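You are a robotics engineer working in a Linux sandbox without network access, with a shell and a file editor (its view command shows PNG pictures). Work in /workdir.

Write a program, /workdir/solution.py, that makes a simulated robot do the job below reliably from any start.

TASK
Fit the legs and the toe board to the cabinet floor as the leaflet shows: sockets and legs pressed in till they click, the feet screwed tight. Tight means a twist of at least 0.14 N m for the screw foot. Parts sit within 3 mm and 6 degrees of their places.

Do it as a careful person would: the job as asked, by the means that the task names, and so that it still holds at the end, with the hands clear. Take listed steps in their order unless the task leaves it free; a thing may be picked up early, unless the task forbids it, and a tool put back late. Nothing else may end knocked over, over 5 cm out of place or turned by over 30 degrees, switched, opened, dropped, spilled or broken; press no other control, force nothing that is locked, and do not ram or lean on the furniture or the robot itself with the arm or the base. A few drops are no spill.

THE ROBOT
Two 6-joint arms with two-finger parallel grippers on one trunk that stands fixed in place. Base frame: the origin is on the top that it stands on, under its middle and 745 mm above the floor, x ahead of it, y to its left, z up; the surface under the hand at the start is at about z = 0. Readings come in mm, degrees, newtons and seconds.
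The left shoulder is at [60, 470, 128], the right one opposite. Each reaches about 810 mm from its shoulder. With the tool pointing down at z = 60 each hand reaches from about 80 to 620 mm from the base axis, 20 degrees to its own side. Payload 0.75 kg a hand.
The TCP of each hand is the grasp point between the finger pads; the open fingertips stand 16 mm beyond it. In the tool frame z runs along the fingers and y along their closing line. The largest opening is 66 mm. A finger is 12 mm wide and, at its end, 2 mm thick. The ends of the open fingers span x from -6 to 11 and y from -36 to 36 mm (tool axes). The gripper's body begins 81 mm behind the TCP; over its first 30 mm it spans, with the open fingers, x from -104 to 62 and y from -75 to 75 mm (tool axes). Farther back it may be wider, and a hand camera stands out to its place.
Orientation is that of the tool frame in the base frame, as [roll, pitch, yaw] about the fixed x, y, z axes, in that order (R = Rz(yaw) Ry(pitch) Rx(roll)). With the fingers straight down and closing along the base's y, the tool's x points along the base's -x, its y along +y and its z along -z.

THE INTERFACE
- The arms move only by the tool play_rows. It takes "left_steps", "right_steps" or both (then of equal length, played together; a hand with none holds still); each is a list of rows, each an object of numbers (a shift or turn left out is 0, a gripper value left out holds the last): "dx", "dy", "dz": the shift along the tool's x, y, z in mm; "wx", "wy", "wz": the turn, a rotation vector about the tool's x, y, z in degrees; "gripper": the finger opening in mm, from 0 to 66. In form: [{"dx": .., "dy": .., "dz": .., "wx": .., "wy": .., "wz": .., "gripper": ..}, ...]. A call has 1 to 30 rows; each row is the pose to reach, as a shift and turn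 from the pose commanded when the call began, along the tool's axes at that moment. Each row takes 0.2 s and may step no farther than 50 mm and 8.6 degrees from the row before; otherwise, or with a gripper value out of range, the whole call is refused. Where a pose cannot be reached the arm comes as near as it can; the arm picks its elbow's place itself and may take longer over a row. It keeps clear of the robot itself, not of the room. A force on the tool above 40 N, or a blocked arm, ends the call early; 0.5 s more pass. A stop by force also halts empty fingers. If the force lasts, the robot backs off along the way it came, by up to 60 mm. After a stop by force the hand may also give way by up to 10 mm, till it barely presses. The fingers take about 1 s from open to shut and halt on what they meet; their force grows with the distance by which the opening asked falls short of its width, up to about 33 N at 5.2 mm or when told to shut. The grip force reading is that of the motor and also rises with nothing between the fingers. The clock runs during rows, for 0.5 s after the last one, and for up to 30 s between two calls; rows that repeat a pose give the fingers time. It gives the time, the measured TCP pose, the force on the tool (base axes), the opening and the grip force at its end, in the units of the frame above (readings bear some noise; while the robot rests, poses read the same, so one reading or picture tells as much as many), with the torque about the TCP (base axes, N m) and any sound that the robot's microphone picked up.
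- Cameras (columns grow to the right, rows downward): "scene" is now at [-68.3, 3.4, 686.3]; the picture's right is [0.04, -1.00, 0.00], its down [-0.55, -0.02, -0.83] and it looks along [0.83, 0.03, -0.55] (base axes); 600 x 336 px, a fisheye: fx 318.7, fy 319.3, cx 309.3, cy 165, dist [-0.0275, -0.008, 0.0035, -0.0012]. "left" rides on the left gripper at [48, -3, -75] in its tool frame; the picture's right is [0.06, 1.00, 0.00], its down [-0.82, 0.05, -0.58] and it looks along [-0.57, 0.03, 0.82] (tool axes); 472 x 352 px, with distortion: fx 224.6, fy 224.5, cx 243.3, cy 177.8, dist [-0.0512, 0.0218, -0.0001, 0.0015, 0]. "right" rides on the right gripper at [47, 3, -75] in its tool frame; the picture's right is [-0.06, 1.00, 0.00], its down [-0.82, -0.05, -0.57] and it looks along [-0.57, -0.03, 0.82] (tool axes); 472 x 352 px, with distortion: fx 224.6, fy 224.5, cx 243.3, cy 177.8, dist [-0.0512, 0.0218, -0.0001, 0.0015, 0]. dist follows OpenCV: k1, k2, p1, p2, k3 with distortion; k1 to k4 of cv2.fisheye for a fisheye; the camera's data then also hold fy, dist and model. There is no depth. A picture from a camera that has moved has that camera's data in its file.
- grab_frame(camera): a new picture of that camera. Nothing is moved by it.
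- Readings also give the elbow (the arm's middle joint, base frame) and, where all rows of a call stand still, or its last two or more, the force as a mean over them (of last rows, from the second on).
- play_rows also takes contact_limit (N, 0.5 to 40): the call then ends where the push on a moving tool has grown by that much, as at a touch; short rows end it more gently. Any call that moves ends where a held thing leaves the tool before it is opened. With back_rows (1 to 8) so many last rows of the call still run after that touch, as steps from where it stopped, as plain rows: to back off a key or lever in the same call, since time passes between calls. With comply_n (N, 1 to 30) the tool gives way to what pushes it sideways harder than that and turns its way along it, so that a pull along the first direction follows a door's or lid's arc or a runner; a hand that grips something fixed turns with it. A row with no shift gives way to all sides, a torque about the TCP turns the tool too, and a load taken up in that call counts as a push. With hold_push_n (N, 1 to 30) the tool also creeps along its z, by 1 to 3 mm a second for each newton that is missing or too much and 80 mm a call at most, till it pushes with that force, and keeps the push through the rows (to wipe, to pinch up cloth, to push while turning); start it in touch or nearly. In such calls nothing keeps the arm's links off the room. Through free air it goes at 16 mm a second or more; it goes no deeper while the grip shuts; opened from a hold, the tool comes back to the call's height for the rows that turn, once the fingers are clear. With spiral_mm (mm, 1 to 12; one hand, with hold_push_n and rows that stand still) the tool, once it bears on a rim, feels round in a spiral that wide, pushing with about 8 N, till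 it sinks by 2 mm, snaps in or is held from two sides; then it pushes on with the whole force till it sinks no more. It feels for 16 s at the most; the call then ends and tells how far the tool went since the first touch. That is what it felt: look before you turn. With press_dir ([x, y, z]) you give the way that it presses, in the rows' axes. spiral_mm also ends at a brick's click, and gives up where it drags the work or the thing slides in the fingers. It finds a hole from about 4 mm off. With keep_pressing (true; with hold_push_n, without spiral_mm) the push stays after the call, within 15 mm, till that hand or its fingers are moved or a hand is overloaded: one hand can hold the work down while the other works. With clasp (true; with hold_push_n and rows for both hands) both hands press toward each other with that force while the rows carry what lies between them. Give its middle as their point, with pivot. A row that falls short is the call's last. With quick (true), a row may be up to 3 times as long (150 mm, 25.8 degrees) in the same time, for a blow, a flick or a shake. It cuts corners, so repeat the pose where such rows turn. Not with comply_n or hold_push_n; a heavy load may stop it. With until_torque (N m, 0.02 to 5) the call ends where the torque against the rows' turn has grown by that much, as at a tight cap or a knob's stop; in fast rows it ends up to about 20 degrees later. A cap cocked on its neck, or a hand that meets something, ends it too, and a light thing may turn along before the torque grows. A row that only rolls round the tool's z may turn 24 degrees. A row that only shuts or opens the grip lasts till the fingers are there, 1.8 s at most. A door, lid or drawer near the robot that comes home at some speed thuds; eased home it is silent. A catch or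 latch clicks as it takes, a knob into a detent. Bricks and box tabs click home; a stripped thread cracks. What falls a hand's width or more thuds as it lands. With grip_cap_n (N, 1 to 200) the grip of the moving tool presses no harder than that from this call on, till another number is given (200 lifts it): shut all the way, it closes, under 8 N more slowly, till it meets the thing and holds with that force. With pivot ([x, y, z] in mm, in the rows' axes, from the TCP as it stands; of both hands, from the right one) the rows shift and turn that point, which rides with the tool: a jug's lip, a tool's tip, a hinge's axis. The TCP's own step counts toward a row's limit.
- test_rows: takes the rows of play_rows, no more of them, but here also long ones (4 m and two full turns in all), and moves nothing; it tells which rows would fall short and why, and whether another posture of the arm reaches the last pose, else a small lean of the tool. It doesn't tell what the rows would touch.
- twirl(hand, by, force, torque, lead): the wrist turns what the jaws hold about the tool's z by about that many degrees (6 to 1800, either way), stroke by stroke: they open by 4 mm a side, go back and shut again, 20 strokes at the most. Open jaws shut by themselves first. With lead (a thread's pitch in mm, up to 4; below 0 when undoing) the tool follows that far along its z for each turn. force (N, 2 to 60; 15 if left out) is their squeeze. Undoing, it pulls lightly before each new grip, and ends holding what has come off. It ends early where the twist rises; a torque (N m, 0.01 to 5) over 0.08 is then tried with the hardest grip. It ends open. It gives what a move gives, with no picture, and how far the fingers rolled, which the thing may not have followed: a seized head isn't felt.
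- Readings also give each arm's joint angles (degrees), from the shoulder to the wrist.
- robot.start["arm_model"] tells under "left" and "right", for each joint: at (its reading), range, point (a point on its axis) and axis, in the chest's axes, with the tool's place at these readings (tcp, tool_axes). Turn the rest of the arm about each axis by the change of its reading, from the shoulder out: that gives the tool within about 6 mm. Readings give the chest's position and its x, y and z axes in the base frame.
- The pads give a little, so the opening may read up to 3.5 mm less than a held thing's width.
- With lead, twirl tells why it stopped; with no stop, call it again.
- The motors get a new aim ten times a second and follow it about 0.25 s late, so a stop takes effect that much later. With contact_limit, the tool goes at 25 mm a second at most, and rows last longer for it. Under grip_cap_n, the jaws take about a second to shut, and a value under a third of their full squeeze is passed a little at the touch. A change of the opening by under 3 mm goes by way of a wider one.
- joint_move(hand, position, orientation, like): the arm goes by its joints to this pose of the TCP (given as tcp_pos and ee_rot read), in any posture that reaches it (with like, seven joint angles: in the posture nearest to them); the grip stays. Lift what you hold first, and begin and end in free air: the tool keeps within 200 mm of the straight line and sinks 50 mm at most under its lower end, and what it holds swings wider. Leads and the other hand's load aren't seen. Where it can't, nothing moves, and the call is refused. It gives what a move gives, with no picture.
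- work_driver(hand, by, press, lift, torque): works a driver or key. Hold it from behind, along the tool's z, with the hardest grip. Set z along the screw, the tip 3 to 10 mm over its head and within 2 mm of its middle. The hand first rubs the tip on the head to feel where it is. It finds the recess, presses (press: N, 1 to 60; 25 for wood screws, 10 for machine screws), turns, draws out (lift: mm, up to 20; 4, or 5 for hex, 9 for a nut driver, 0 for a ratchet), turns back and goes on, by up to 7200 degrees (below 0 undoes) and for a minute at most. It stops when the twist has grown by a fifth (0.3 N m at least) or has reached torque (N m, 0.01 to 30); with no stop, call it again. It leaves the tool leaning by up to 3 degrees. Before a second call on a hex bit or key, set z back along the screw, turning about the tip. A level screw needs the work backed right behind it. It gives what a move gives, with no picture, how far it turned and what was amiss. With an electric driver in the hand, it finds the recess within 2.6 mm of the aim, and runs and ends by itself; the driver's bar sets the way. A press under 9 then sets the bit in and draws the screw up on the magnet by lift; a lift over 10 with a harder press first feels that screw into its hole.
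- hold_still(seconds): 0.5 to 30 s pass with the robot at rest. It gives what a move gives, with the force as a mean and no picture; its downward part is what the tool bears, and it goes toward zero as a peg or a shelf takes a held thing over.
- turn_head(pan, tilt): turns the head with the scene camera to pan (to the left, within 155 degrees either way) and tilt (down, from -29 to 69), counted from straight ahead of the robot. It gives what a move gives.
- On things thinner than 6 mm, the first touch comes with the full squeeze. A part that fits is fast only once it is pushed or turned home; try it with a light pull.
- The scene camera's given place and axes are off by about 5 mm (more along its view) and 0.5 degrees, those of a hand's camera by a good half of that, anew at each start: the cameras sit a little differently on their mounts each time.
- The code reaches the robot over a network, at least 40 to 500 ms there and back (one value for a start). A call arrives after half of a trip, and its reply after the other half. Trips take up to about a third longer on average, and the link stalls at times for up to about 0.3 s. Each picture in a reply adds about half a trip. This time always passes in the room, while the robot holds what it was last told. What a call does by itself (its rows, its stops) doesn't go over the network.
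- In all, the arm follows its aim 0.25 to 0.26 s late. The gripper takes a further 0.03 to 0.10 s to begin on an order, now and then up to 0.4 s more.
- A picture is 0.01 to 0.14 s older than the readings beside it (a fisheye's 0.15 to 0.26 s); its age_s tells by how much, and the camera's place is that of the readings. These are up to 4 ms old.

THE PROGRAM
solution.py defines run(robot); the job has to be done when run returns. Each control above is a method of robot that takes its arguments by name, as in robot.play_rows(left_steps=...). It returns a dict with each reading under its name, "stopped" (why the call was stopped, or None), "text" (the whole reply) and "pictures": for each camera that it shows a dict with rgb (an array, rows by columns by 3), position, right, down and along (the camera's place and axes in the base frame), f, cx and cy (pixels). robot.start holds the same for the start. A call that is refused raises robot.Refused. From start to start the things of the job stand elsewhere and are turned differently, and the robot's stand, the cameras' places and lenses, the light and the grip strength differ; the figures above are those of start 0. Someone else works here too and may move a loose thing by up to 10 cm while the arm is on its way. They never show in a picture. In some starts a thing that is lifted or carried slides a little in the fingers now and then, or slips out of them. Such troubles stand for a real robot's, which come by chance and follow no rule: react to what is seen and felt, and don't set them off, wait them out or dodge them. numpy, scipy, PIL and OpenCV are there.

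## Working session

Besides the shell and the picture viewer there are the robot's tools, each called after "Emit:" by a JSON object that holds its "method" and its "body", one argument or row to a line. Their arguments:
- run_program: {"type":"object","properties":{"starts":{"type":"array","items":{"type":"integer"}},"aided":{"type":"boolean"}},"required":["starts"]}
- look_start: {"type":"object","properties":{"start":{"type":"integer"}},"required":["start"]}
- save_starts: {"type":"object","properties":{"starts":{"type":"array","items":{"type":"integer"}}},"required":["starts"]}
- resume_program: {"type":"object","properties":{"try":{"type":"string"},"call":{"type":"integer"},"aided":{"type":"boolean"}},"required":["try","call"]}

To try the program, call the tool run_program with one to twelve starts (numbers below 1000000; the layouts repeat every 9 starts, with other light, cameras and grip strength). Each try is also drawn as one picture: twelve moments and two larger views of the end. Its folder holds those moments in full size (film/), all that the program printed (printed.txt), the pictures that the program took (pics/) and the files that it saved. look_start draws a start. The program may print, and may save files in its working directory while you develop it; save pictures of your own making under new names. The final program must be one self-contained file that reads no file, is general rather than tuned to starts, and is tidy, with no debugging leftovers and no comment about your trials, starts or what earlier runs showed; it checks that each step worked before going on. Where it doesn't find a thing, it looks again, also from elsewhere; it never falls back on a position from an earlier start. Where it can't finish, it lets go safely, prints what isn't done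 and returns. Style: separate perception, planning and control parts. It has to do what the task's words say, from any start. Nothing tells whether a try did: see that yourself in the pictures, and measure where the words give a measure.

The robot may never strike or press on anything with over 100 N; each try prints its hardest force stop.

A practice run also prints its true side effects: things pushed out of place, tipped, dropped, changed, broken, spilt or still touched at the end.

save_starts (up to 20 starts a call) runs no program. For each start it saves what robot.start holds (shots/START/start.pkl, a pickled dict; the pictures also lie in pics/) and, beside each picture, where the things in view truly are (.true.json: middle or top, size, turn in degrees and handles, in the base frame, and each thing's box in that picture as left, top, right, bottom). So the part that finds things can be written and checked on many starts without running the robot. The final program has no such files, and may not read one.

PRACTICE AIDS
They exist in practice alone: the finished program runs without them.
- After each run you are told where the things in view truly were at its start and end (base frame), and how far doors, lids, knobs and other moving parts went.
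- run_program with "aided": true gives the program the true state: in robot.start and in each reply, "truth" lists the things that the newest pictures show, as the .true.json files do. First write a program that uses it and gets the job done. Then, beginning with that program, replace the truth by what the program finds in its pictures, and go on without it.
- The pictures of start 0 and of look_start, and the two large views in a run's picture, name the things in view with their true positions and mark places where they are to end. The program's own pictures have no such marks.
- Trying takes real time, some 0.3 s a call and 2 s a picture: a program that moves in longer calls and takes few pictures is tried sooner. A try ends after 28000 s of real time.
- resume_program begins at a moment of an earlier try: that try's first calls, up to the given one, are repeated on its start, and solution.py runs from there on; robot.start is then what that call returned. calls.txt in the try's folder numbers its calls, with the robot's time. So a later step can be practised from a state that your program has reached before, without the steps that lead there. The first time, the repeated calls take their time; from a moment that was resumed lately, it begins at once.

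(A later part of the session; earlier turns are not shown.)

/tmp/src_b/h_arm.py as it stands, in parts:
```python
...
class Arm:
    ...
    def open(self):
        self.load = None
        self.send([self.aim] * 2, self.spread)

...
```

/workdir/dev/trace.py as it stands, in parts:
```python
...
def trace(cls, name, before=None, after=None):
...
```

Emit:
{"method": "run_program", "body": {
  "starts": [405,415,425,435,441,451,461,471,477,487,497,507],
  "aided": true
}}

```text
start 405: the program ran to its end; ended at 169 s after 110 calls; force stops 0; side effects: none; picture: runs/018_start405/film.png
truly, at the start (base frame, mm): toe clip middle [439.0, -150.0, 31.0], turned 90.0 degrees; toe clip middle [439.0, -235.0, 31.0], turned 90.0 degrees; short toe board middle [520.0, 435.0, 52.0], turned -180.0 degrees; leg socket middle [635.0, -150.0, 33.0], turned 90.0 degrees; cabinet leg middle [637.0, 280.0, 46.0], turned 90.0 degrees; screw foot middle [637.0, 358.0, 32.0], turned 90.0 degrees; leg socket middle [550.0, -150.0, 33.0], turned 90.0 degrees; cabinet leg middle [559.0, 280.0, 46.0], turned 90.0 degrees; screw foot middle [559.0, 358.0, 32.0], turned 90.0 degrees; leg socket middle [635.0, -235.0, 33.0], turned 90.0 degrees; cabinet leg middle [481.0, 280.0, 46.0], turned 90.0 degrees; screw foot middle [481.0, 358.0, 32.0], turned 90.0 degrees; leg socket middle [550.0, -235.0, 33.0], turned 90.0 degrees; cabinet leg middle [403.0, 280.0, 46.0], turned 90.0 degrees; screw foot middle [403.0, 358.0, 32.0], turned 90.0 degrees; legs leaflet middle [174.0, 25.0, 133.0], turned 90.0 degrees
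truly, at the end (base frame, mm): toe clip middle [439.0, -150.0, 31.0], turned 90.0 degrees; toe clip middle [439.0, -235.0, 31.0], turned 90.0 degrees; short toe board middle [520.0, 435.0, 52.0], turned 180.0 degrees; leg socket middle [635.0, -150.0, 33.0], turned 90.0 degrees; cabinet leg middle [475.0, -34.0, 69.0], turned 69.0 degrees; screw foot middle [637.0, 358.0, 32.0], turned 90.0 degrees; leg socket middle [550.0, -150.0, 33.0], turned 90.0 degrees; cabinet leg middle [559.0, 280.0, 46.0], turned 90.0 degrees; screw foot middle [559.0, 358.0, 32.0], turned 90.0 degrees; leg socket middle [635.0, -235.0, 33.0], turned 90.0 degrees; cabinet leg middle [481.0, 280.0, 46.0], turned 90.0 degrees; screw foot middle [481.0, 358.0, 32.0], turned 90.0 degrees; leg socket middle [475.0, -35.0, 38.0], turned 108.0 degrees; cabinet leg middle [403.0, 280.0, 46.0], turned 90.0 degrees; screw foot middle [403.0, 358.0, 32.0], turned 90.0 degrees; cabinet floor panel middle [520.0, 70.0, 21.0], turned 90.0 degrees
cpu 8 time 169.2 calls 110

start 415: the program ran to its end; ended at 181 s after 121 calls; force stops 0; side effects: none; picture: runs/018_start415/film.png
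truly, at the start (base frame, mm): toe clip middle [439.0, -150.0, 31.0], turned 90.0 degrees; toe clip middle [439.0, -235.0, 31.0], turned 90.0 degrees; short toe board middle [520.0, 435.0, 52.0], turned 180.0 degrees; leg socket middle [635.0, -150.0, 33.0], turned 90.0 degrees; cabinet leg middle [637.0, 280.0, 46.0], turned 90.0 degrees; screw foot middle [637.0, 358.0, 32.0], turned 90.0 degrees; leg socket middle [550.0, -150.0, 33.0], turned 90.0 degrees; cabinet leg middle [559.0, 280.0, 46.0], turned 90.0 degrees; screw foot middle [559.0, 358.0, 32.0], turned 90.0 degrees; leg socket middle [635.0, -235.0, 33.0], turned 90.0 degrees; cabinet leg middle [481.0, 280.0, 46.0], turned 90.0 degrees; screw foot middle [481.0, 358.0, 32.0], turned 90.0 degrees; leg socket middle [550.0, -235.0, 33.0], turned 90.0 degrees; cabinet leg middle [403.0, 280.0, 46.0], turned 90.0 degrees; screw foot middle [403.0, 358.0, 32.0], turned 90.0 degrees; legs leaflet middle [176.0, 58.0, 133.0], turned 93.0 degrees
truly, at the end (base frame, mm): toe clip middle [439.0, -150.0, 31.0], turned 90.0 degrees; toe clip middle [439.0, -235.0, 31.0], turned 90.0 degrees; short toe board middle [520.0, 435.0, 52.0], turned 180.0 degrees; leg socket middle [635.0, -150.0, 33.0], turned 90.0 degrees; cabinet leg middle [637.0, 280.0, 46.0], turned 90.0 degrees; screw foot middle [637.0, 358.0, 32.0], turned 90.0 degrees; leg socket middle [474.0, 174.0, 38.0], turned 141.0 degrees; cabinet leg middle [559.0, 280.0, 46.0], turned 90.0 degrees; screw foot middle [559.0, 358.0, 32.0], turned 90.0 degrees; leg socket middle [635.0, -235.0, 33.0], turned 90.0 degrees; cabinet leg middle [481.0, 280.0, 46.0], turned 90.0 degrees; screw foot middle [481.0, 358.0, 32.0], turned 90.0 degrees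; leg socket middle [550.0, -235.0, 33.0], turned 90.0 degrees; cabinet leg middle [474.0, 174.0, 68.0], turned 104.0 degrees; screw foot middle [403.0, 358.0, 32.0], turned 90.0 degrees; cabinet floor panel middle [520.0, 69.0, 21.0], turned 90.0 degrees
cpu 9 time 180.5 calls 121

start 425: the program ran to its end; ended at 167 s after 107 calls; force stops 0; side effects: none; picture: runs/018_start425/film.png
truly, at the start (base frame, mm): toe clip middle [439.0, -150.0, 31.0], turned 90.0 degrees; toe clip middle [439.0, -235.0, 31.0], turned 90.0 degrees; short toe board middle [520.0, 435.0, 52.0], turned 180.0 degrees; leg socket middle [635.0, -150.0, 33.0], turned 90.0 degrees; cabinet leg middle [637.0, 280.0, 46.0], turned 90.0 degrees; screw foot middle [637.0, 358.0, 32.0], turned 90.0 degrees; leg socket middle [550.0, -150.0, 33.0], turned 90.0 degrees; cabinet leg middle [559.0, 280.0, 46.0], turned 90.0 degrees; screw foot middle [559.0, 358.0, 32.0], turned 90.0 degrees; leg socket middle [635.0, -235.0, 33.0], turned 90.0 degrees; cabinet leg middle [481.0, 280.0, 46.0], turned 90.0 degrees; screw foot middle [481.0, 358.0, 32.0], turned 90.0 degrees; leg socket middle [550.0, -235.0, 33.0], turned 90.0 degrees; cabinet leg middle [403.0, 280.0, 46.0], turned 90.0 degrees; screw foot middle [403.0, 358.0, 32.0], turned 90.0 degrees; legs leaflet middle [177.0, 20.0, 133.0], turned 89.0 degrees
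truly, at the end (base frame, mm): toe clip middle [439.0, -150.0, 31.0], turned 90.0 degrees; toe clip middle [439.0, -235.0, 31.0], turned 90.0 degrees; short toe board middle [520.0, 435.0, 52.0], turned 180.0 degrees; leg socket middle [635.0, -150.0, 33.0], turned 90.0 degrees; cabinet leg middle [474.0, -36.0, 68.0], turned 60.0 degrees; screw foot middle [637.0, 358.0, 32.0], turned 90.0 degrees; leg socket middle [474.0, -36.0, 38.0], turned 123.0 degrees; cabinet leg middle [559.0, 280.0, 46.0], turned 90.0 degrees; screw foot middle [559.0, 358.0, 32.0], turned 90.0 degrees; leg socket middle [635.0, -235.0, 33.0], turned 90.0 degrees; cabinet leg middle [481.0, 280.0, 46.0], turned 90.0 degrees; screw foot middle [481.0, 358.0, 32.0], turned 90.0 degrees; leg socket middle [550.0, -235.0, 33.0], turned 90.0 degrees; cabinet leg middle [403.0, 280.0, 46.0], turned 90.0 degrees; screw foot middle [403.0, 358.0, 32.0], turned 90.0 degrees; cabinet floor panel middle [519.0, 69.0, 21.0], turned 90.0 degrees
cpu 8 time 166.7 calls 107

start 435: the program ran to its end; ended at 220 s after 128 calls; force stops 0; side effects: none; picture: runs/018_start435/film.png
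truly, at the start (base frame, mm): toe clip middle [439.0, -150.0, 31.0], turned 90.0 degrees; toe clip middle [439.0, -235.0, 31.0], turned 90.0 degrees; short toe board middle [520.0, 435.0, 52.0], turned 180.0 degrees; leg socket middle [635.0, -150.0, 33.0], turned 90.0 degrees; cabinet leg middle [637.0, 280.0, 46.0], turned 90.0 degrees; screw foot middle [637.0, 358.0, 32.0], turned 90.0 degrees; leg socket middle [550.0, -150.0, 33.0], turned 90.0 degrees; cabinet leg middle [559.0, 280.0, 46.0], turned 90.0 degrees; screw foot middle [559.0, 358.0, 32.0], turned 90.0 degrees; leg socket middle [635.0, -235.0, 33.0], turned 90.0 degrees; cabinet leg middle [481.0, 280.0, 46.0], turned 90.0 degrees; screw foot middle [481.0, 358.0, 32.0], turned 90.0 degrees; leg socket middle [550.0, -235.0, 33.0], turned 90.0 degrees; cabinet leg middle [403.0, 280.0, 46.0], turned 90.0 degrees; screw foot middle [403.0, 358.0, 32.0], turned 90.0 degrees; legs leaflet middle [176.0, -11.0, 133.0], turned 89.0 degrees
truly, at the end (base frame, mm): toe clip middle [439.0, -150.0, 31.0], turned 90.0 degrees; toe clip middle [439.0, -235.0, 31.0], turned 90.0 degrees; short toe board middle [520.0, 435.0, 52.0], turned 180.0 degrees; leg socket middle [635.0, -150.0, 33.0], turned 90.0 degrees; cabinet leg middle [637.0, 280.0, 46.0], turned 90.0 degrees; screw foot middle [637.0, 358.0, 32.0], turned 90.0 degrees; leg socket middle [550.0, -150.0, 33.0], turned 90.0 degrees; cabinet leg middle [473.0, 175.0, 69.0], turned 105.0 degrees; screw foot middle [559.0, 358.0, 32.0], turned 90.0 degrees; leg socket middle [635.0, -235.0, 33.0], turned 90.0 degrees; cabinet leg middle [481.0, 280.0, 46.0], turned 90.0 degrees; screw foot middle [481.0, 358.0, 32.0], turned 90.0 degrees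; leg socket middle [474.0, 175.0, 38.0], turned 146.0 degrees; cabinet leg middle [403.0, 280.0, 46.0], turned 90.0 degrees; screw foot middle [403.0, 358.0, 32.0], turned 90.0 degrees; cabinet floor panel middle [519.0, 71.0, 21.0], turned 90.0 degrees
trouble: the leg is not to be seen at [478. 283.  12.]
cpu 16 time 219.7 calls 128

start 441: the program ran to its end; ended at 172 s after 109 calls; force stops 0; side effects: none; picture: runs/018_start441/film.png
truly, at the start (base frame, mm): toe clip middle [439.0, -150.0, 31.0], turned 90.0 degrees; toe clip middle [439.0, -235.0, 31.0], turned 90.0 degrees; short toe board middle [520.0, 435.0, 52.0], turned -180.0 degrees; leg socket middle [635.0, -150.0, 33.0], turned 90.0 degrees; cabinet leg middle [637.0, 280.0, 46.0], turned 90.0 degrees; screw foot middle [637.0, 358.0, 32.0], turned 90.0 degrees; leg socket middle [550.0, -150.0, 33.0], turned 90.0 degrees; cabinet leg middle [559.0, 280.0, 46.0], turned 90.0 degrees; screw foot middle [559.0, 358.0, 32.0], turned 90.0 degrees; leg socket middle [635.0, -235.0, 33.0], turned 90.0 degrees; cabinet leg middle [481.0, 280.0, 46.0], turned 90.0 degrees; screw foot middle [481.0, 358.0, 32.0], turned 90.0 degrees; leg socket middle [550.0, -235.0, 33.0], turned 90.0 degrees; cabinet leg middle [403.0, 280.0, 46.0], turned 90.0 degrees; screw foot middle [403.0, 358.0, 32.0], turned 90.0 degrees; legs leaflet middle [174.0, 25.0, 133.0], turned 90.0 degrees
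truly, at the end (base frame, mm): toe clip middle [439.0, -150.0, 31.0], turned 90.0 degrees; toe clip middle [439.0, -235.0, 31.0], turned 90.0 degrees; short toe board middle [520.0, 435.0, 52.0], turned 180.0 degrees; leg socket middle [635.0, -150.0, 33.0], turned 90.0 degrees; cabinet leg middle [474.0, -36.0, 69.0], turned 59.0 degrees; screw foot middle [637.0, 358.0, 32.0], turned 90.0 degrees; leg socket middle [550.0, -150.0, 33.0], turned 90.0 degrees; cabinet leg middle [559.0, 280.0, 46.0], turned 90.0 degrees; screw foot middle [559.0, 358.0, 32.0], turned 90.0 degrees; leg socket middle [635.0, -235.0, 33.0], turned 90.0 degrees; cabinet leg middle [481.0, 280.0, 46.0], turned 90.0 degrees; screw foot middle [481.0, 358.0, 32.0], turned 90.0 degrees; leg socket middle [474.0, -36.0, 38.0], turned 121.0 degrees; cabinet leg middle [403.0, 280.0, 46.0], turned 90.0 degrees; screw foot middle [403.0, 358.0, 32.0], turned 90.0 degrees; cabinet floor panel middle [519.0, 69.0, 21.0], turned 90.0 degrees
cpu 8 time 171.8 calls 109

start 451: the program ran to its end; ended at 179 s after 119 calls; force stops 0; side effects: none; picture: runs/018_start451/film.png
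truly, at the start (base frame, mm): toe clip middle [439.0, -150.0, 31.0], turned 90.0 degrees; toe clip middle [439.0, -235.0, 31.0], turned 90.0 degrees; short toe board middle [520.0, 435.0, 52.0], turned -180.0 degrees; leg socket middle [635.0, -150.0, 33.0], turned 90.0 degrees; cabinet leg middle [637.0, 280.0, 46.0], turned 90.0 degrees; leg socket middle [550.0, -150.0, 33.0], turned 90.0 degrees; cabinet leg middle [559.0, 280.0, 46.0], turned 90.0 degrees; screw foot middle [559.0, 358.0, 32.0], turned 90.0 degrees; leg socket middle [635.0, -235.0, 33.0], turned 90.0 degrees; cabinet leg middle [481.0, 280.0, 46.0], turned 90.0 degrees; screw foot middle [481.0, 358.0, 32.0], turned 90.0 degrees; leg socket middle [550.0, -235.0, 33.0], turned 90.0 degrees; cabinet leg middle [403.0, 280.0, 46.0], turned 90.0 degrees; screw foot middle [403.0, 358.0, 32.0], turned 90.0 degrees; legs leaflet middle [176.0, 58.0, 133.0], turned 93.0 degrees; cabinet floor panel middle [520.0, 70.0, 21.0], turned 90.0 degrees
truly, at the end (base frame, mm): toe clip middle [439.0, -150.0, 31.0], turned 90.0 degrees; toe clip middle [439.0, -235.0, 31.0], turned 90.0 degrees; short toe board middle [520.0, 435.0, 52.0], turned 180.0 degrees; leg socket middle [635.0, -150.0, 33.0], turned 90.0 degrees; cabinet leg middle [637.0, 280.0, 46.0], turned 90.0 degrees; screw foot middle [637.0, 358.0, 32.0], turned 90.0 degrees; leg socket middle [550.0, -150.0, 33.0], turned 90.0 degrees; cabinet leg middle [475.0, 174.0, 69.0], turned 96.0 degrees; screw foot middle [559.0, 358.0, 32.0], turned 90.0 degrees; leg socket middle [475.0, 175.0, 38.0], turned 133.0 degrees; cabinet leg middle [481.0, 280.0, 46.0], turned 90.0 degrees; screw foot middle [481.0, 358.0, 32.0], turned 90.0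 degrees; leg socket middle [550.0, -235.0, 33.0], turned 90.0 degrees; cabinet leg middle [403.0, 280.0, 46.0], turned 90.0 degrees; screw foot middle [403.0, 358.0, 32.0], turned 90.0 degrees; cabinet floor panel middle [520.0, 70.0, 21.0], turned 90.0 degrees
cpu 10 time 178.7 calls 119

start 461: the program ran to its end; ended at 332 s after 190 calls; force stops 0; side effects: none; picture: runs/018_start461/film.png
truly, at the start (base frame, mm): toe clip middle [439.0, -150.0, 31.0], turned 90.0 degrees; toe clip middle [439.0, -235.0, 31.0], turned 90.0 degrees; short toe board middle [520.0, 435.0, 52.0], turned -180.0 degrees; leg socket middle [635.0, -150.0, 33.0], turned 90.0 degrees; cabinet leg middle [637.0, 280.0, 46.0], turned 90.0 degrees; screw foot middle [637.0, 358.0, 32.0], turned 90.0 degrees; leg socket middle [550.0, -150.0, 33.0], turned 90.0 degrees; cabinet leg middle [559.0, 280.0, 46.0], turned 90.0 degrees; screw foot middle [559.0, 358.0, 32.0], turned 90.0 degrees; leg socket middle [635.0, -235.0, 33.0], turned 90.0 degrees; cabinet leg middle [481.0, 280.0, 46.0], turned 90.0 degrees; screw foot middle [481.0, 358.0, 32.0], turned 90.0 degrees; leg socket middle [550.0, -235.0, 33.0], turned 90.0 degrees; cabinet leg middle [403.0, 280.0, 46.0], turned 90.0 degrees; screw foot middle [403.0, 358.0, 32.0], turned 90.0 degrees; legs leaflet middle [177.0, 20.0, 133.0], turned 89.0 degrees
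truly, at the end (base frame, mm): toe clip middle [439.0, -150.0, 31.0], turned 90.0 degrees; toe clip middle [439.0, -235.0, 31.0], turned 90.0 degrees; short toe board middle [520.0, 435.0, 52.0], turned 180.0 degrees; leg socket middle [635.0, -150.0, 33.0], turned 90.0 degrees; cabinet leg middle [475.0, -34.0, 69.0], turned -82.0 degrees; screw foot middle [475.0, -34.0, 102.0], turned -111.0 degrees; leg socket middle [474.0, -35.0, 38.0], turned -29.0 degrees; cabinet leg middle [559.0, 280.0, 46.0], turned 90.0 degrees; screw foot middle [559.0, 358.0, 32.0], turned 90.0 degrees; leg socket middle [635.0, -235.0, 33.0], turned 90.0 degrees; cabinet leg middle [481.0, 280.0, 46.0], turned 90.0 degrees; screw foot middle [481.0, 358.0, 32.0], turned 90.0 degrees; leg socket middle [550.0, -235.0, 33.0], turned 90.0 degrees; cabinet leg middle [403.0, 280.0, 46.0], turned 90.0 degrees; screw foot middle [403.0, 358.0, 32.0], turned 90.0 degrees; cabinet floor panel middle [520.0, 70.0, 21.0], turned 90.0 degrees
cpu 10 time 331.6 calls 190

start 471: the program ran to its end; ended at 346 s after 201 calls; force stops 0; side effects: none; picture: runs/018_start471/film.png
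truly, at the start (base frame, mm): toe clip middle [439.0, -150.0, 31.0], turned 90.0 degrees; toe clip middle [439.0, -235.0, 31.0], turned 90.0 degrees; short toe board middle [520.0, 435.0, 52.0], turned 180.0 degrees; leg socket middle [635.0, -150.0, 33.0], turned 90.0 degrees; cabinet leg middle [637.0, 280.0, 46.0], turned 90.0 degrees; screw foot middle [637.0, 358.0, 32.0], turned 90.0 degrees; leg socket middle [550.0, -150.0, 33.0], turned 90.0 degrees; cabinet leg middle [559.0, 280.0, 46.0], turned 90.0 degrees; screw foot middle [559.0, 358.0, 32.0], turned 90.0 degrees; leg socket middle [635.0, -235.0, 33.0], turned 90.0 degrees; cabinet leg middle [481.0, 280.0, 46.0], turned 90.0 degrees; screw foot middle [481.0, 358.0, 32.0], turned 90.0 degrees; leg socket middle [550.0, -235.0, 33.0], turned 90.0 degrees; cabinet leg middle [403.0, 280.0, 46.0], turned 90.0 degrees; screw foot middle [403.0, 358.0, 32.0], turned 90.0 degrees; legs leaflet middle [176.0, -11.0, 133.0], turned 89.0 degrees
truly, at the end (base frame, mm): toe clip middle [439.0, -150.0, 31.0], turned 90.0 degrees; toe clip middle [439.0, -235.0, 31.0], turned 90.0 degrees; short toe board middle [520.0, 435.0, 52.0], turned 180.0 degrees; leg socket middle [635.0, -150.0, 33.0], turned 90.0 degrees; cabinet leg middle [637.0, 280.0, 46.0], turned 90.0 degrees; screw foot middle [637.0, 358.0, 32.0], turned 90.0 degrees; leg socket middle [474.0, 174.0, 38.0], turned -145.0 degrees; cabinet leg middle [559.0, 280.0, 46.0], turned 90.0 degrees; screw foot middle [559.0, 358.0, 32.0], turned 90.0 degrees; leg socket middle [635.0, -235.0, 33.0], turned 90.0 degrees; cabinet leg middle [474.0, 174.0, 68.0], turned 164.0 degrees; screw foot middle [474.0, 175.0, 102.0], turned 89.0 degrees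; leg socket middle [550.0, -235.0, 33.0], turned 90.0 degrees; cabinet leg middle [403.0, 280.0, 46.0], turned 90.0 degrees; screw foot middle [403.0, 358.0, 32.0], turned 90.0 degrees; cabinet floor panel middle [520.0, 69.0, 21.0], turned 90.0 degrees
cpu 11 time 346.0 calls 201

start 477: the program ran to its end; ended at 479 s after 237 calls; force stops 0; side effects: none; picture: runs/018_start477/film.png
truly, at the start (base frame, mm): toe clip middle [439.0, -150.0, 31.0], turned 90.0 degrees; toe clip middle [439.0, -235.0, 31.0], turned 90.0 degrees; short toe board middle [520.0, 435.0, 52.0], turned 180.0 degrees; leg socket middle [635.0, -150.0, 33.0], turned 90.0 degrees; cabinet leg middle [637.0, 280.0, 46.0], turned 90.0 degrees; screw foot middle [637.0, 358.0, 32.0], turned 90.0 degrees; leg socket middle [550.0, -150.0, 33.0], turned 90.0 degrees; cabinet leg middle [559.0, 280.0, 46.0], turned 90.0 degrees; screw foot middle [559.0, 358.0, 32.0], turned 90.0 degrees; leg socket middle [635.0, -235.0, 33.0], turned 90.0 degrees; cabinet leg middle [481.0, 280.0, 46.0], turned 90.0 degrees; screw foot middle [481.0, 358.0, 32.0], turned 90.0 degrees; leg socket middle [550.0, -235.0, 33.0], turned 90.0 degrees; cabinet leg middle [403.0, 280.0, 46.0], turned 90.0 degrees; screw foot middle [403.0, 358.0, 32.0], turned 90.0 degrees; legs leaflet middle [174.0, 25.0, 133.0], turned 90.0 degrees
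truly, at the end (base frame, mm): toe clip middle [439.0, -150.0, 31.0], turned 90.0 degrees; toe clip middle [439.0, -235.0, 31.0], turned 90.0 degrees; short toe board middle [520.0, 435.0, 52.0], turned 180.0 degrees; leg socket middle [635.0, -150.0, 33.0], turned 90.0 degrees; cabinet leg middle [474.0, -36.0, 68.0], turned -76.0 degrees; screw foot middle [474.0, -36.0, 102.0], turned -106.0 degrees; leg socket middle [474.0, -35.0, 37.0], turned -10.0 degrees; cabinet leg middle [559.0, 280.0, 46.0], turned 90.0 degrees; screw foot middle [559.0, 358.0, 32.0], turned 90.0 degrees; leg socket middle [635.0, -235.0, 33.0], turned 90.0 degrees; cabinet leg middle [481.0, 280.0, 46.0], turned 90.0 degrees; screw foot middle [481.0, 358.0, 32.0], turned 90.0 degrees; leg socket middle [550.0, -235.0, 33.0], turned 90.0 degrees; cabinet leg middle [403.0, 280.0, 46.0], turned 90.0 degrees; screw foot middle [403.0, 358.0, 32.0], turned 90.0 degrees; cabinet floor panel middle [520.0, 69.0, 21.0], turned 90.0 degrees
cpu 11 time 478.1 calls 237

start 487: the program ran to its end; ended at 505 s after 271 calls; force stops 1, the hardest at 40 N; side effects: none; picture: runs/018_start487/film.png
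truly, at the start (base frame, mm): toe clip middle [439.0, -150.0, 31.0], turned 90.0 degrees; toe clip middle [439.0, -235.0, 31.0], turned 90.0 degrees; short toe board middle [520.0, 435.0, 52.0], turned 180.0 degrees; leg socket middle [635.0, -150.0, 33.0], turned 90.0 degrees; cabinet leg middle [637.0, 280.0, 46.0], turned 90.0 degrees; screw foot middle [637.0, 358.0, 32.0], turned 90.0 degrees; leg socket middle [550.0, -150.0, 33.0], turned 90.0 degrees; cabinet leg middle [559.0, 280.0, 46.0], turned 90.0 degrees; screw foot middle [559.0, 358.0, 32.0], turned 90.0 degrees; leg socket middle [635.0, -235.0, 33.0], turned 90.0 degrees; cabinet leg middle [481.0, 280.0, 46.0], turned 90.0 degrees; screw foot middle [481.0, 358.0, 32.0], turned 90.0 degrees; leg socket middle [550.0, -235.0, 33.0], turned 90.0 degrees; cabinet leg middle [403.0, 280.0, 46.0], turned 90.0 degrees; screw foot middle [403.0, 358.0, 32.0], turned 90.0 degrees; legs leaflet middle [176.0, 58.0, 133.0], turned 93.0 degrees
truly, at the end (base frame, mm): toe clip middle [439.0, -150.0, 31.0], turned 90.0 degrees; toe clip middle [439.0, -235.0, 31.0], turned 90.0 degrees; short toe board middle [520.0, 435.0, 52.0], turned 180.0 degrees; leg socket middle [635.0, -150.0, 33.0], turned 90.0 degrees; cabinet leg middle [637.0, 280.0, 46.0], turned 90.0 degrees; screw foot middle [637.0, 358.0, 32.0], turned 90.0 degrees; leg socket middle [550.0, -150.0, 33.0], turned 90.0 degrees; cabinet leg middle [474.0, 174.0, 69.0], turned 178.0 degrees; screw foot middle [474.0, 174.0, 103.0], turned 142.0 degrees; leg socket middle [635.0, -235.0, 33.0], turned 90.0 degrees; cabinet leg middle [481.0, 280.0, 46.0], turned 90.0 degrees; screw foot middle [481.0, 358.0, 32.0], turned 90.0 degrees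; leg socket middle [474.0, 174.0, 37.0], turned -123.0 degrees; cabinet leg middle [403.0, 280.0, 46.0], turned 90.0 degrees; screw foot middle [403.0, 358.0, 32.0], turned 90.0 degrees; cabinet floor panel middle [519.0, 70.0, 21.0], turned 90.0 degrees
cpu 13 time 504.7 calls 271

start 497: the program ran to its end; ended at 440 s after 239 calls; force stops 0; side effects: none; picture: runs/018_start497/film.png
truly, at the start (base frame, mm): toe clip middle [439.0, -150.0, 31.0], turned 90.0 degrees; toe clip middle [439.0, -235.0, 31.0], turned 90.0 degrees; short toe board middle [520.0, 435.0, 52.0], turned 180.0 degrees; leg socket middle [635.0, -150.0, 33.0], turned 90.0 degrees; cabinet leg middle [637.0, 280.0, 46.0], turned 90.0 degrees; screw foot middle [637.0, 358.0, 32.0], turned 90.0 degrees; leg socket middle [550.0, -150.0, 33.0], turned 90.0 degrees; cabinet leg middle [559.0, 280.0, 46.0], turned 90.0 degrees; screw foot middle [559.0, 358.0, 32.0], turned 90.0 degrees; leg socket middle [635.0, -235.0, 33.0], turned 90.0 degrees; cabinet leg middle [481.0, 280.0, 46.0], turned 90.0 degrees; screw foot middle [481.0, 358.0, 32.0], turned 90.0 degrees; leg socket middle [550.0, -235.0, 33.0], turned 90.0 degrees; cabinet leg middle [403.0, 280.0, 46.0], turned 90.0 degrees; screw foot middle [403.0, 358.0, 32.0], turned 90.0 degrees; legs leaflet middle [177.0, 20.0, 133.0], turned 89.0 degrees
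truly, at the end (base frame, mm): toe clip middle [439.0, -150.0, 31.0], turned 90.0 degrees; toe clip middle [439.0, -235.0, 31.0], turned 90.0 degrees; short toe board middle [520.0, 435.0, 52.0], turned 180.0 degrees; leg socket middle [635.0, -150.0, 33.0], turned 90.0 degrees; cabinet leg middle [474.0, -36.0, 68.0], turned -68.0 degrees; screw foot middle [474.0, -36.0, 102.0], turned -111.0 degrees; leg socket middle [474.0, -36.0, 37.0], turned -14.0 degrees; cabinet leg middle [559.0, 280.0, 46.0], turned 90.0 degrees; screw foot middle [559.0, 358.0, 32.0], turned 90.0 degrees; leg socket middle [635.0, -235.0, 33.0], turned 90.0 degrees; cabinet leg middle [481.0, 280.0, 46.0], turned 90.0 degrees; screw foot middle [481.0, 358.0, 32.0], turned 90.0 degrees; leg socket middle [550.0, -235.0, 33.0], turned 90.0 degrees; cabinet leg middle [403.0, 280.0, 46.0], turned 90.0 degrees; screw foot middle [403.0, 358.0, 32.0], turned 90.0 degrees; cabinet floor panel middle [519.0, 69.0, 21.0], turned 90.0 degrees
cpu 12 time 439.8 calls 239

start 507: the program ran to its end; ended at 334 s after 189 calls; force stops 0; side effects: none; picture: runs/018_start507/film.png
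truly, at the start (base frame, mm): toe clip middle [439.0, -150.0, 31.0], turned 90.0 degrees; toe clip middle [439.0, -235.0, 31.0], turned 90.0 degrees; short toe board middle [520.0, 435.0, 52.0], turned 180.0 degrees; leg socket middle [635.0, -150.0, 33.0], turned 90.0 degrees; cabinet leg middle [637.0, 280.0, 46.0], turned 90.0 degrees; screw foot middle [637.0, 358.0, 32.0], turned 90.0 degrees; leg socket middle [550.0, -150.0, 33.0], turned 90.0 degrees; cabinet leg middle [559.0, 280.0, 46.0], turned 90.0 degrees; screw foot middle [559.0, 358.0, 32.0], turned 90.0 degrees; leg socket middle [635.0, -235.0, 33.0], turned 90.0 degrees; cabinet leg middle [481.0, 280.0, 46.0], turned 90.0 degrees; screw foot middle [481.0, 358.0, 32.0], turned 90.0 degrees; leg socket middle [550.0, -235.0, 33.0], turned 90.0 degrees; cabinet leg middle [403.0, 280.0, 46.0], turned 90.0 degrees; screw foot middle [403.0, 358.0, 32.0], turned 90.0 degrees; legs leaflet middle [176.0, -11.0, 133.0], turned 89.0 degrees
truly, at the end (base frame, mm): toe clip middle [439.0, -150.0, 31.0], turned 90.0 degrees; toe clip middle [439.0, -235.0, 31.0], turned 90.0 degrees; short toe board middle [520.0, 435.0, 52.0], turned 180.0 degrees; leg socket middle [635.0, -150.0, 33.0], turned 90.0 degrees; cabinet leg middle [637.0, 280.0, 46.0], turned 90.0 degrees; screw foot middle [637.0, 358.0, 32.0], turned 90.0 degrees; leg socket middle [550.0, -150.0, 33.0], turned 90.0 degrees; cabinet leg middle [559.0, 280.0, 46.0], turned 90.0 degrees; screw foot middle [559.0, 358.0, 32.0], turned 90.0 degrees; leg socket middle [475.0, 175.0, 38.0], turned 26.0 degrees; cabinet leg middle [474.0, 174.0, 69.0], turned -17.0 degrees; screw foot middle [474.0, 174.0, 102.0], turned -103.0 degrees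; leg socket middle [550.0, -235.0, 33.0], turned 90.0 degrees; cabinet leg middle [403.0, 280.0, 46.0], turned 90.0 degrees; screw foot middle [403.0, 358.0, 32.0], turned 90.0 degrees; cabinet floor panel middle [520.0, 70.0, 21.0], turned 90.0 degrees
cpu 12 time 333.8 calls 189
```

```bash
cd /workdir; cat > dev/t49.py <<'E'
import re,sys
for s in sys.argv[2:]:
    print('==',s); on=False
    for l in open(f'/workdir/runs/{sys.argv[1]}_start{s}/trace.txt'):
        if 'gripped' in l: on=True
        if '!!' in l and not on: print(l[:150].rstrip())
        if not on or ' pad [' not in l: continue
        head,rest=l.split(' pad ',1); m=re.match(r"(\[.*?\]) F (\[.*?\]) M (\[.*?\]) (\[.*?\]) (\[.*\])",rest)
        d=eval(m[5]); t=' '.join(f"{n[:2]}{int(c[0])%100},{int(c[1])%100},{int(c[2])}/{int(y)}/{ti}" for n,c,y,ti in d if n!='pan' or ti or c[2]!=21)
        print(re.sub(r'\s+',' ',f"{head[11:].replace(chr(39),'').replace('(side, ','').replace('side ','s')[:36]} z{m[1].split()[-1][:-1]} F{m[2]} {m[4] if m[4]!='[]' else ''} {t}"))
E
python3 dev/t49.py 018 405 415 425 435 441 451
```

```text
== 405
gripped right [42. 46.69] z80.8 F[-0.2 -0.4 4.3] le75,65,68/71/0 so75,65,38/110/0
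s(-1, 0), 4) 4 z80.8 F[4.5 3. 1.6] le75,65,68/71/0 so75,65,38/110/0
s(-1, 0), 4) 7 z80.8 F[4.4 2.9 1.5] le75,65,68/71/0 so75,65,38/110/0
s(-1, 0), 4) 10 z80.8 F[3.5 2.7 2.8] le75,65,68/71/0 so75,65,38/110/0
s(-1, 0), 4) 13 z80.9 F[9. 5.5 4.5] le75,65,68/71/1 so75,65,38/110/1
s(-1, 0), 4) 16 z80.8 F[8.1 3.8 6.1] le75,65,68/71/1 so75,65,38/110/1
s(-1, 0), 4) 20 z80.7 F[10.5 5. 4.9] le74,65,68/71/1 so75,65,38/110/1
s(-1, 0), 4) 24 z80.7 F[10.6 4.5 2.9] le74,64,68/71/1 so74,65,38/110/1
relaxed z80.9 F[ 1.2 2. -2.8] le74,64,68/71/1 so74,65,38/110/1
pull 3 z80.8 F[-1.6 -2.6 -7.3] le74,65,68/70/0 so74,65,38/110/0
pull 5 z81.3 F[-7.5 -6.1 -7.4] le74,65,69/70/0 so74,65,38/110/0
pull 7 z82.3 F[ 0.1 -1.2 -7. ] le75,65,70/70/0 so75,65,39/110/0 pa20,70,22/90/0
pull 9 z83.2 F[-1.5 0.4 -8.2] le76,65,71/70/0 so76,65,40/110/0 pa20,70,22/90/1
pull 12 z84.6 F[ -3.5 -3.6 -11.3] le76,66,72/70/1 so76,66,42/110/1 pa21,71,23/90/1
pull 16 z87.1 F[ 0.4 0.1 -9.7] le77,67,75/70/2 so76,66,44/109/2 pa21,71,25/90/1
relaxed z87.3 F[ 1.6 1.8 -3.7] le77,67,75/70/2 so76,66,44/109/2 pa21,71,25/90/1
end z115.9 F[ 0.2 0.9 -5.7] le75,66,69/69/1 so75,65,38/108/1
== 415
gripped left [0. 0.] z80.1 F[ 1.6 -1. 6.7] so74,75,38/128/0 le74,75,68/91/0
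s(0, -1), 4) 4 z80.3 F[-9.5 10. -5.3] so74,75,38/128/0 le74,75,68/91/0
s(0, -1), 4) 7 z80.3 F[1.9 1.7 1.5] so74,75,38/128/0 le74,75,68/91/0
s(0, -1), 4) 10 z80.3 F[-7.3 9.8 -4.8] so74,74,38/128/0 le75,74,68/91/0
s(0, -1), 4) 13 z80.3 F[-6.3 10. -2. ] so75,74,38/128/0 le75,74,68/91/0
s(0, -1), 4) 16 z80.2 F[-5.9 10. -1.6] so75,74,38/128/0 le75,74,68/91/0
s(0, -1), 4) 20 z F[1.9 6.5 2.5] so75,74,38/128/0 le75,74,68/91/0
s(0, -1), 4) 24 z80.1 F[-2. 9.6 1.7] so75,74,38/128/0 le75,74,68/91/0
relaxed z80.2 F[-3.6 2.8 -3.7] so75,74,38/128/0 le75,74,68/91/0
twist 2 0.14 z80.1 F[-7.7 5.6 -0.4] so75,74,38/88/1 le75,74,68/52/1
twist 12 -0.17 z F[ 9.6 -6.8 5.6] so75,74,38/127/1 le75,74,68/90/1
twist 22 0.29 z74.9 F[ 3. -1.8 18.6] so75,74,37/103/0 le75,74,68/66/0
twist 32 -0.25 z71.4 F[13.3 -8.9 16.8] so75,74,38/140/1 le75,74,68/103/1
relaxed z71.7 F[ 3. -2. -1.7] so74,74,38/140/0 le74,74,68/104/0
end z F[ 1.8 -1.1 -4.7] so74,74,38/141/0 le74,74,68/104/0
== 425
gripped right [36. 46.91] z77.9 F[-2.6 -2.4 5.2] le75,65,68/59/0 so75,65,38/122/0
pull 3 z77.8 F[-1.6 -2. -5. ] le75,65,68/59/0 so75,65,38/122/0
pull 5 z77.8 F[ 0.7 -0.1 -7.7] le75,65,68/59/0 so75,65,38/122/0
pull 7 z78.3 F[ 0.1 -0.6 -7.7] le75,65,69/59/0 so75,65,38/123/0
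pull 9 z78.6 F[-0.8 0.7 -8.4] le75,65,69/59/0 so75,65,39/123/0 pa20,70,22/90/0
pull 12 z79.5 F[-1. -0.6 -9.7] le76,65,70/59/0 so76,65,40/123/0 pa21,70,22/90/0
pull 16 z81.8 F[ 5.1 6.6 -10.3] le76,67,73/59/1 so76,66,42/123/1 pa21,71,24/90/1
relaxed z81.7 F[ 4.4 5.3 -3.8] le76,66,72/59/1 so75,66,41/123/1 pa20,70,23/90/1
s(0, -1), 20) 4 z F[ 2.8 3.7 17.2] le74,65,68/59/0 so74,65,37/123/0
s(0, -1), 20) 7 z77.9 F[ 5.3 7.5 17.5] le74,65,68/59/0 so74,65,37/123/0
s(0, -1), 20) 10 z77.9 F[ 6.3 10.2 19.2] le74,65,68/59/0 so74,65,37/123/0
s(0, -1), 20) 13 z78.2 F[ 4.1 8.7 15.2] le74,64,68/59/1 so74,64,37/123/1
s(0, -1), 20) 16 z78.3 F[ 3.9 8.4 16.4] le74,64,68/59/1 so74,64,38/123/1
s(0, -1), 20) 20 z78.3 F[ 8.1 14.1 19.3] le74,64,68/59/1 so74,64,38/123/1
s(0, -1), 20) 24 z78.2 F[ 8.6 15.9 19.6] le74,64,68/59/1 so74,64,38/123/1
relaxed z77.9 F[ 8. 9.2 -1. ] le74,64,68/60/1 so74,64,38/123/1
end z111.5 F[ 1.3 0.1 -6.5] le74,64,68/60/1 so74,64,38/123/1
== 435
  63   123  !! take_hold Trouble the leg is not to be seen at [478. 283.  12.]
gripped left [0. 0.] z F[ 1.2 -0.7 4.7] le75,75,68/100/0 so75,75,38/141/0
twist 2 0.10 z78.1 F[-5.3 4.2 -0.8] le75,75,68/62/0 so75,75,38/103/0
twist 12 -0.17 z F[11.9 -7.5 7.2] le75,75,68/100/0 so75,75,38/141/0
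twist 22 0.24 z F[-7.5 5.1 18.3] le75,75,68/66/0 so75,75,37/107/0
twist 32 -0.24 z72.4 F[ 9.8 -7.1 14.7] le74,75,68/104/0 so75,75,37/144/0
relaxed z72.6 F[-2.8 2.7 -5.2] le74,75,68/104/0 so75,75,38/145/0
s(-1, 0), 20) 4 z72.5 F[11.3 -7.4 12.7] le74,75,68/104/0 so74,75,38/145/0
s(-1, 0), 20) 7 z72.5 F[ 8.9 -4. 11.7] le74,75,68/104/0 so74,75,38/145/0
s(-1, 0), 20) 10 z72.5 F[ 7.5 -2. 10.5] le74,75,68/105/0 so74,75,38/145/0
s(-1, 0), 20) 13 z72.5 F[11. -3.3 10.8] le74,76,68/105/0 so74,75,38/145/0
s(-1, 0), 20) 16 z72.5 F[20.8 -9.9 12.8] le74,76,68/105/1 so74,76,38/146/1
s(-1, 0), 20) 20 z72.5 F[14.6 -5.6 11. ] le73,76,68/105/1 so74,76,38/146/1
s(-1, 0), 20) 24 z F[18. -6. 13.3] le72,76,69/105/2 so73,76,38/146/2
relaxed z73.2 F[ 2.2 -2.2 -1. ] le72,76,69/105/2 so74,76,38/146/2
end z115.7 F[ 2. -0.5 -4.9] le73,75,69/105/2 so74,75,38/146/2
== 441
gripped right [36. 44.07] z77.6 F[-3.9 -5.2 2.3] le74,65,68/59/0 so74,65,38/121/0
s(0, -1), 4) 4 z77.6 F[4.5 4.3 3.4] le74,65,68/59/0 so74,65,38/121/0
s(0, -1), 4) 7 z77.6 F[3.6 5.7 1.6] le74,65,68/59/0 so74,64,38/121/0
s(0, -1), 4) 10 z77.6 F[4.7 6.5 1.2] le74,65,68/59/0 so74,64,38/121/0
s(0, -1), 4) 13 z77.6 F[ 2.1 6.7 -0.2] le74,64,68/59/1 so74,64,38/121/1
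s(0, -1), 4) 16 z77.6 F[ 7.2 12.6 3.8] le74,64,68/59/1 so74,64,38/121/1
s(0, -1), 4) 20 z77.7 F[3. 8.9 1.2] le74,64,68/59/1 so74,64,38/121/1
s(0, -1), 4) 24 z77.6 F[ 6.3 13. 3.3] le74,64,68/59/1 so74,64,38/121/1
relaxed z77.8 F[-1.7 -3.1 -7. ] le74,64,68/59/1 so74,64,38/121/1
s(-1, 0), 20) 4 z77.6 F[ 0.5 0.3 14.6] le74,64,68/60/1 so74,64,38/121/1
s(-1, 0), 20) 7 z77.5 F[ 6. 5.1 18.2] le74,64,68/60/1 so74,64,38/122/1
s(-1, 0), 20) 10 z77.5 F[ 6.3 2.7 16.4] le74,64,68/60/1 so74,64,38/122/1
s(-1, 0), 20) 13 z77.5 F[ 5.5 2.6 16.6] le74,64,68/60/1 so74,64,38/122/1
s(-1, 0), 20) 16 z77.5 F[12.2 9.2 18.7] le74,63,68/60/1 so74,64,38/122/1
s(-1, 0), 20) 20 z77.3 F[ 9.9 3.9 15.6] le73,63,68/60/1 so74,64,38/122/1
s(-1, 0), 20) 24 z77.3 F[13.3 6.7 18.4] le73,63,68/60/1 so74,64,38/121/1
relaxed z77.6 F[-0.9 -1.7 -4.5] le73,63,69/60/1 so74,64,38/121/1
end z112.9 F[ 0.5 1.7 -5. ] le74,64,69/59/1 so74,64,38/121/1
== 451
gripped left [0. 0.] z80.2 F[ 2.2 -1. 6.5] le75,75,68/95/0 so75,75,38/132/0
s(0, -1), 20) 4 z79.9 F[-6. 5.4 14.2] le75,75,68/95/0 so75,75,38/132/0
s(0, -1), 20) 7 z79.9 F[ 1.8 1.4 18.5] le75,75,68/95/0 so75,75,37/132/0
s(0, -1), 20) 10 z79.8 F[-0.7 3.5 14.5] le75,75,68/95/0 so75,75,37/132/0
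s(0, -1), 20) 13 z79.8 F[-6.7 9.9 14.1] le75,75,68/95/0 so75,75,37/132/0
s(0, -1), 20) 16 z79.8 F[-1.2 6.6 16.3] le75,75,68/95/0 so75,75,37/132/0
s(0, -1), 20) 20 z79.5 F[-4.8 12.1 13.9] le76,74,68/96/0 so76,74,37/132/0
s(0, -1), 20) 24 z79.4 F[-0.8 9.6 15.8] le76,74,68/96/1 so76,74,38/132/1
relaxed z79.8 F[-8.2 5.5 -4.7] le76,74,68/96/1 so76,74,38/132/1
pull 3 z79.5 F[ 8. -4.7 -3.7] le75,74,68/96/0 so75,74,38/132/0
pull 5 z79.7 F[-3.3 1.9 -8. ] le75,74,68/96/0 so75,74,38/132/0
pull 7 z80.9 F[ 7.9 -6.1 -4.5] le76,74,70/96/0 so76,74,39/132/0 pa21,69,22/90/0
pull 9 z81.1 F[-2.1 1.4 -9.4] le76,74,70/96/0 so76,74,39/132/0 pa21,69,22/90/0
pull 12 z82.6 F[ 9.1 -6.1 -6.4] le76,74,71/96/0 so76,74,41/132/0 pa21,69,23/90/1
pull 16 z84.2 F[ 9.3 -6.7 -5.5] le76,74,73/96/1 so76,74,42/132/1 pa21,69,24/90/1
relaxed z83.7 F[-2.5 1. -5.3] le76,74,72/96/1 so76,74,42/132/1 pa21,69,23/90/1
end z F[ 2.2 -0.9 -5.9] le75,74,69/96/1 so75,75,38/133/1
```

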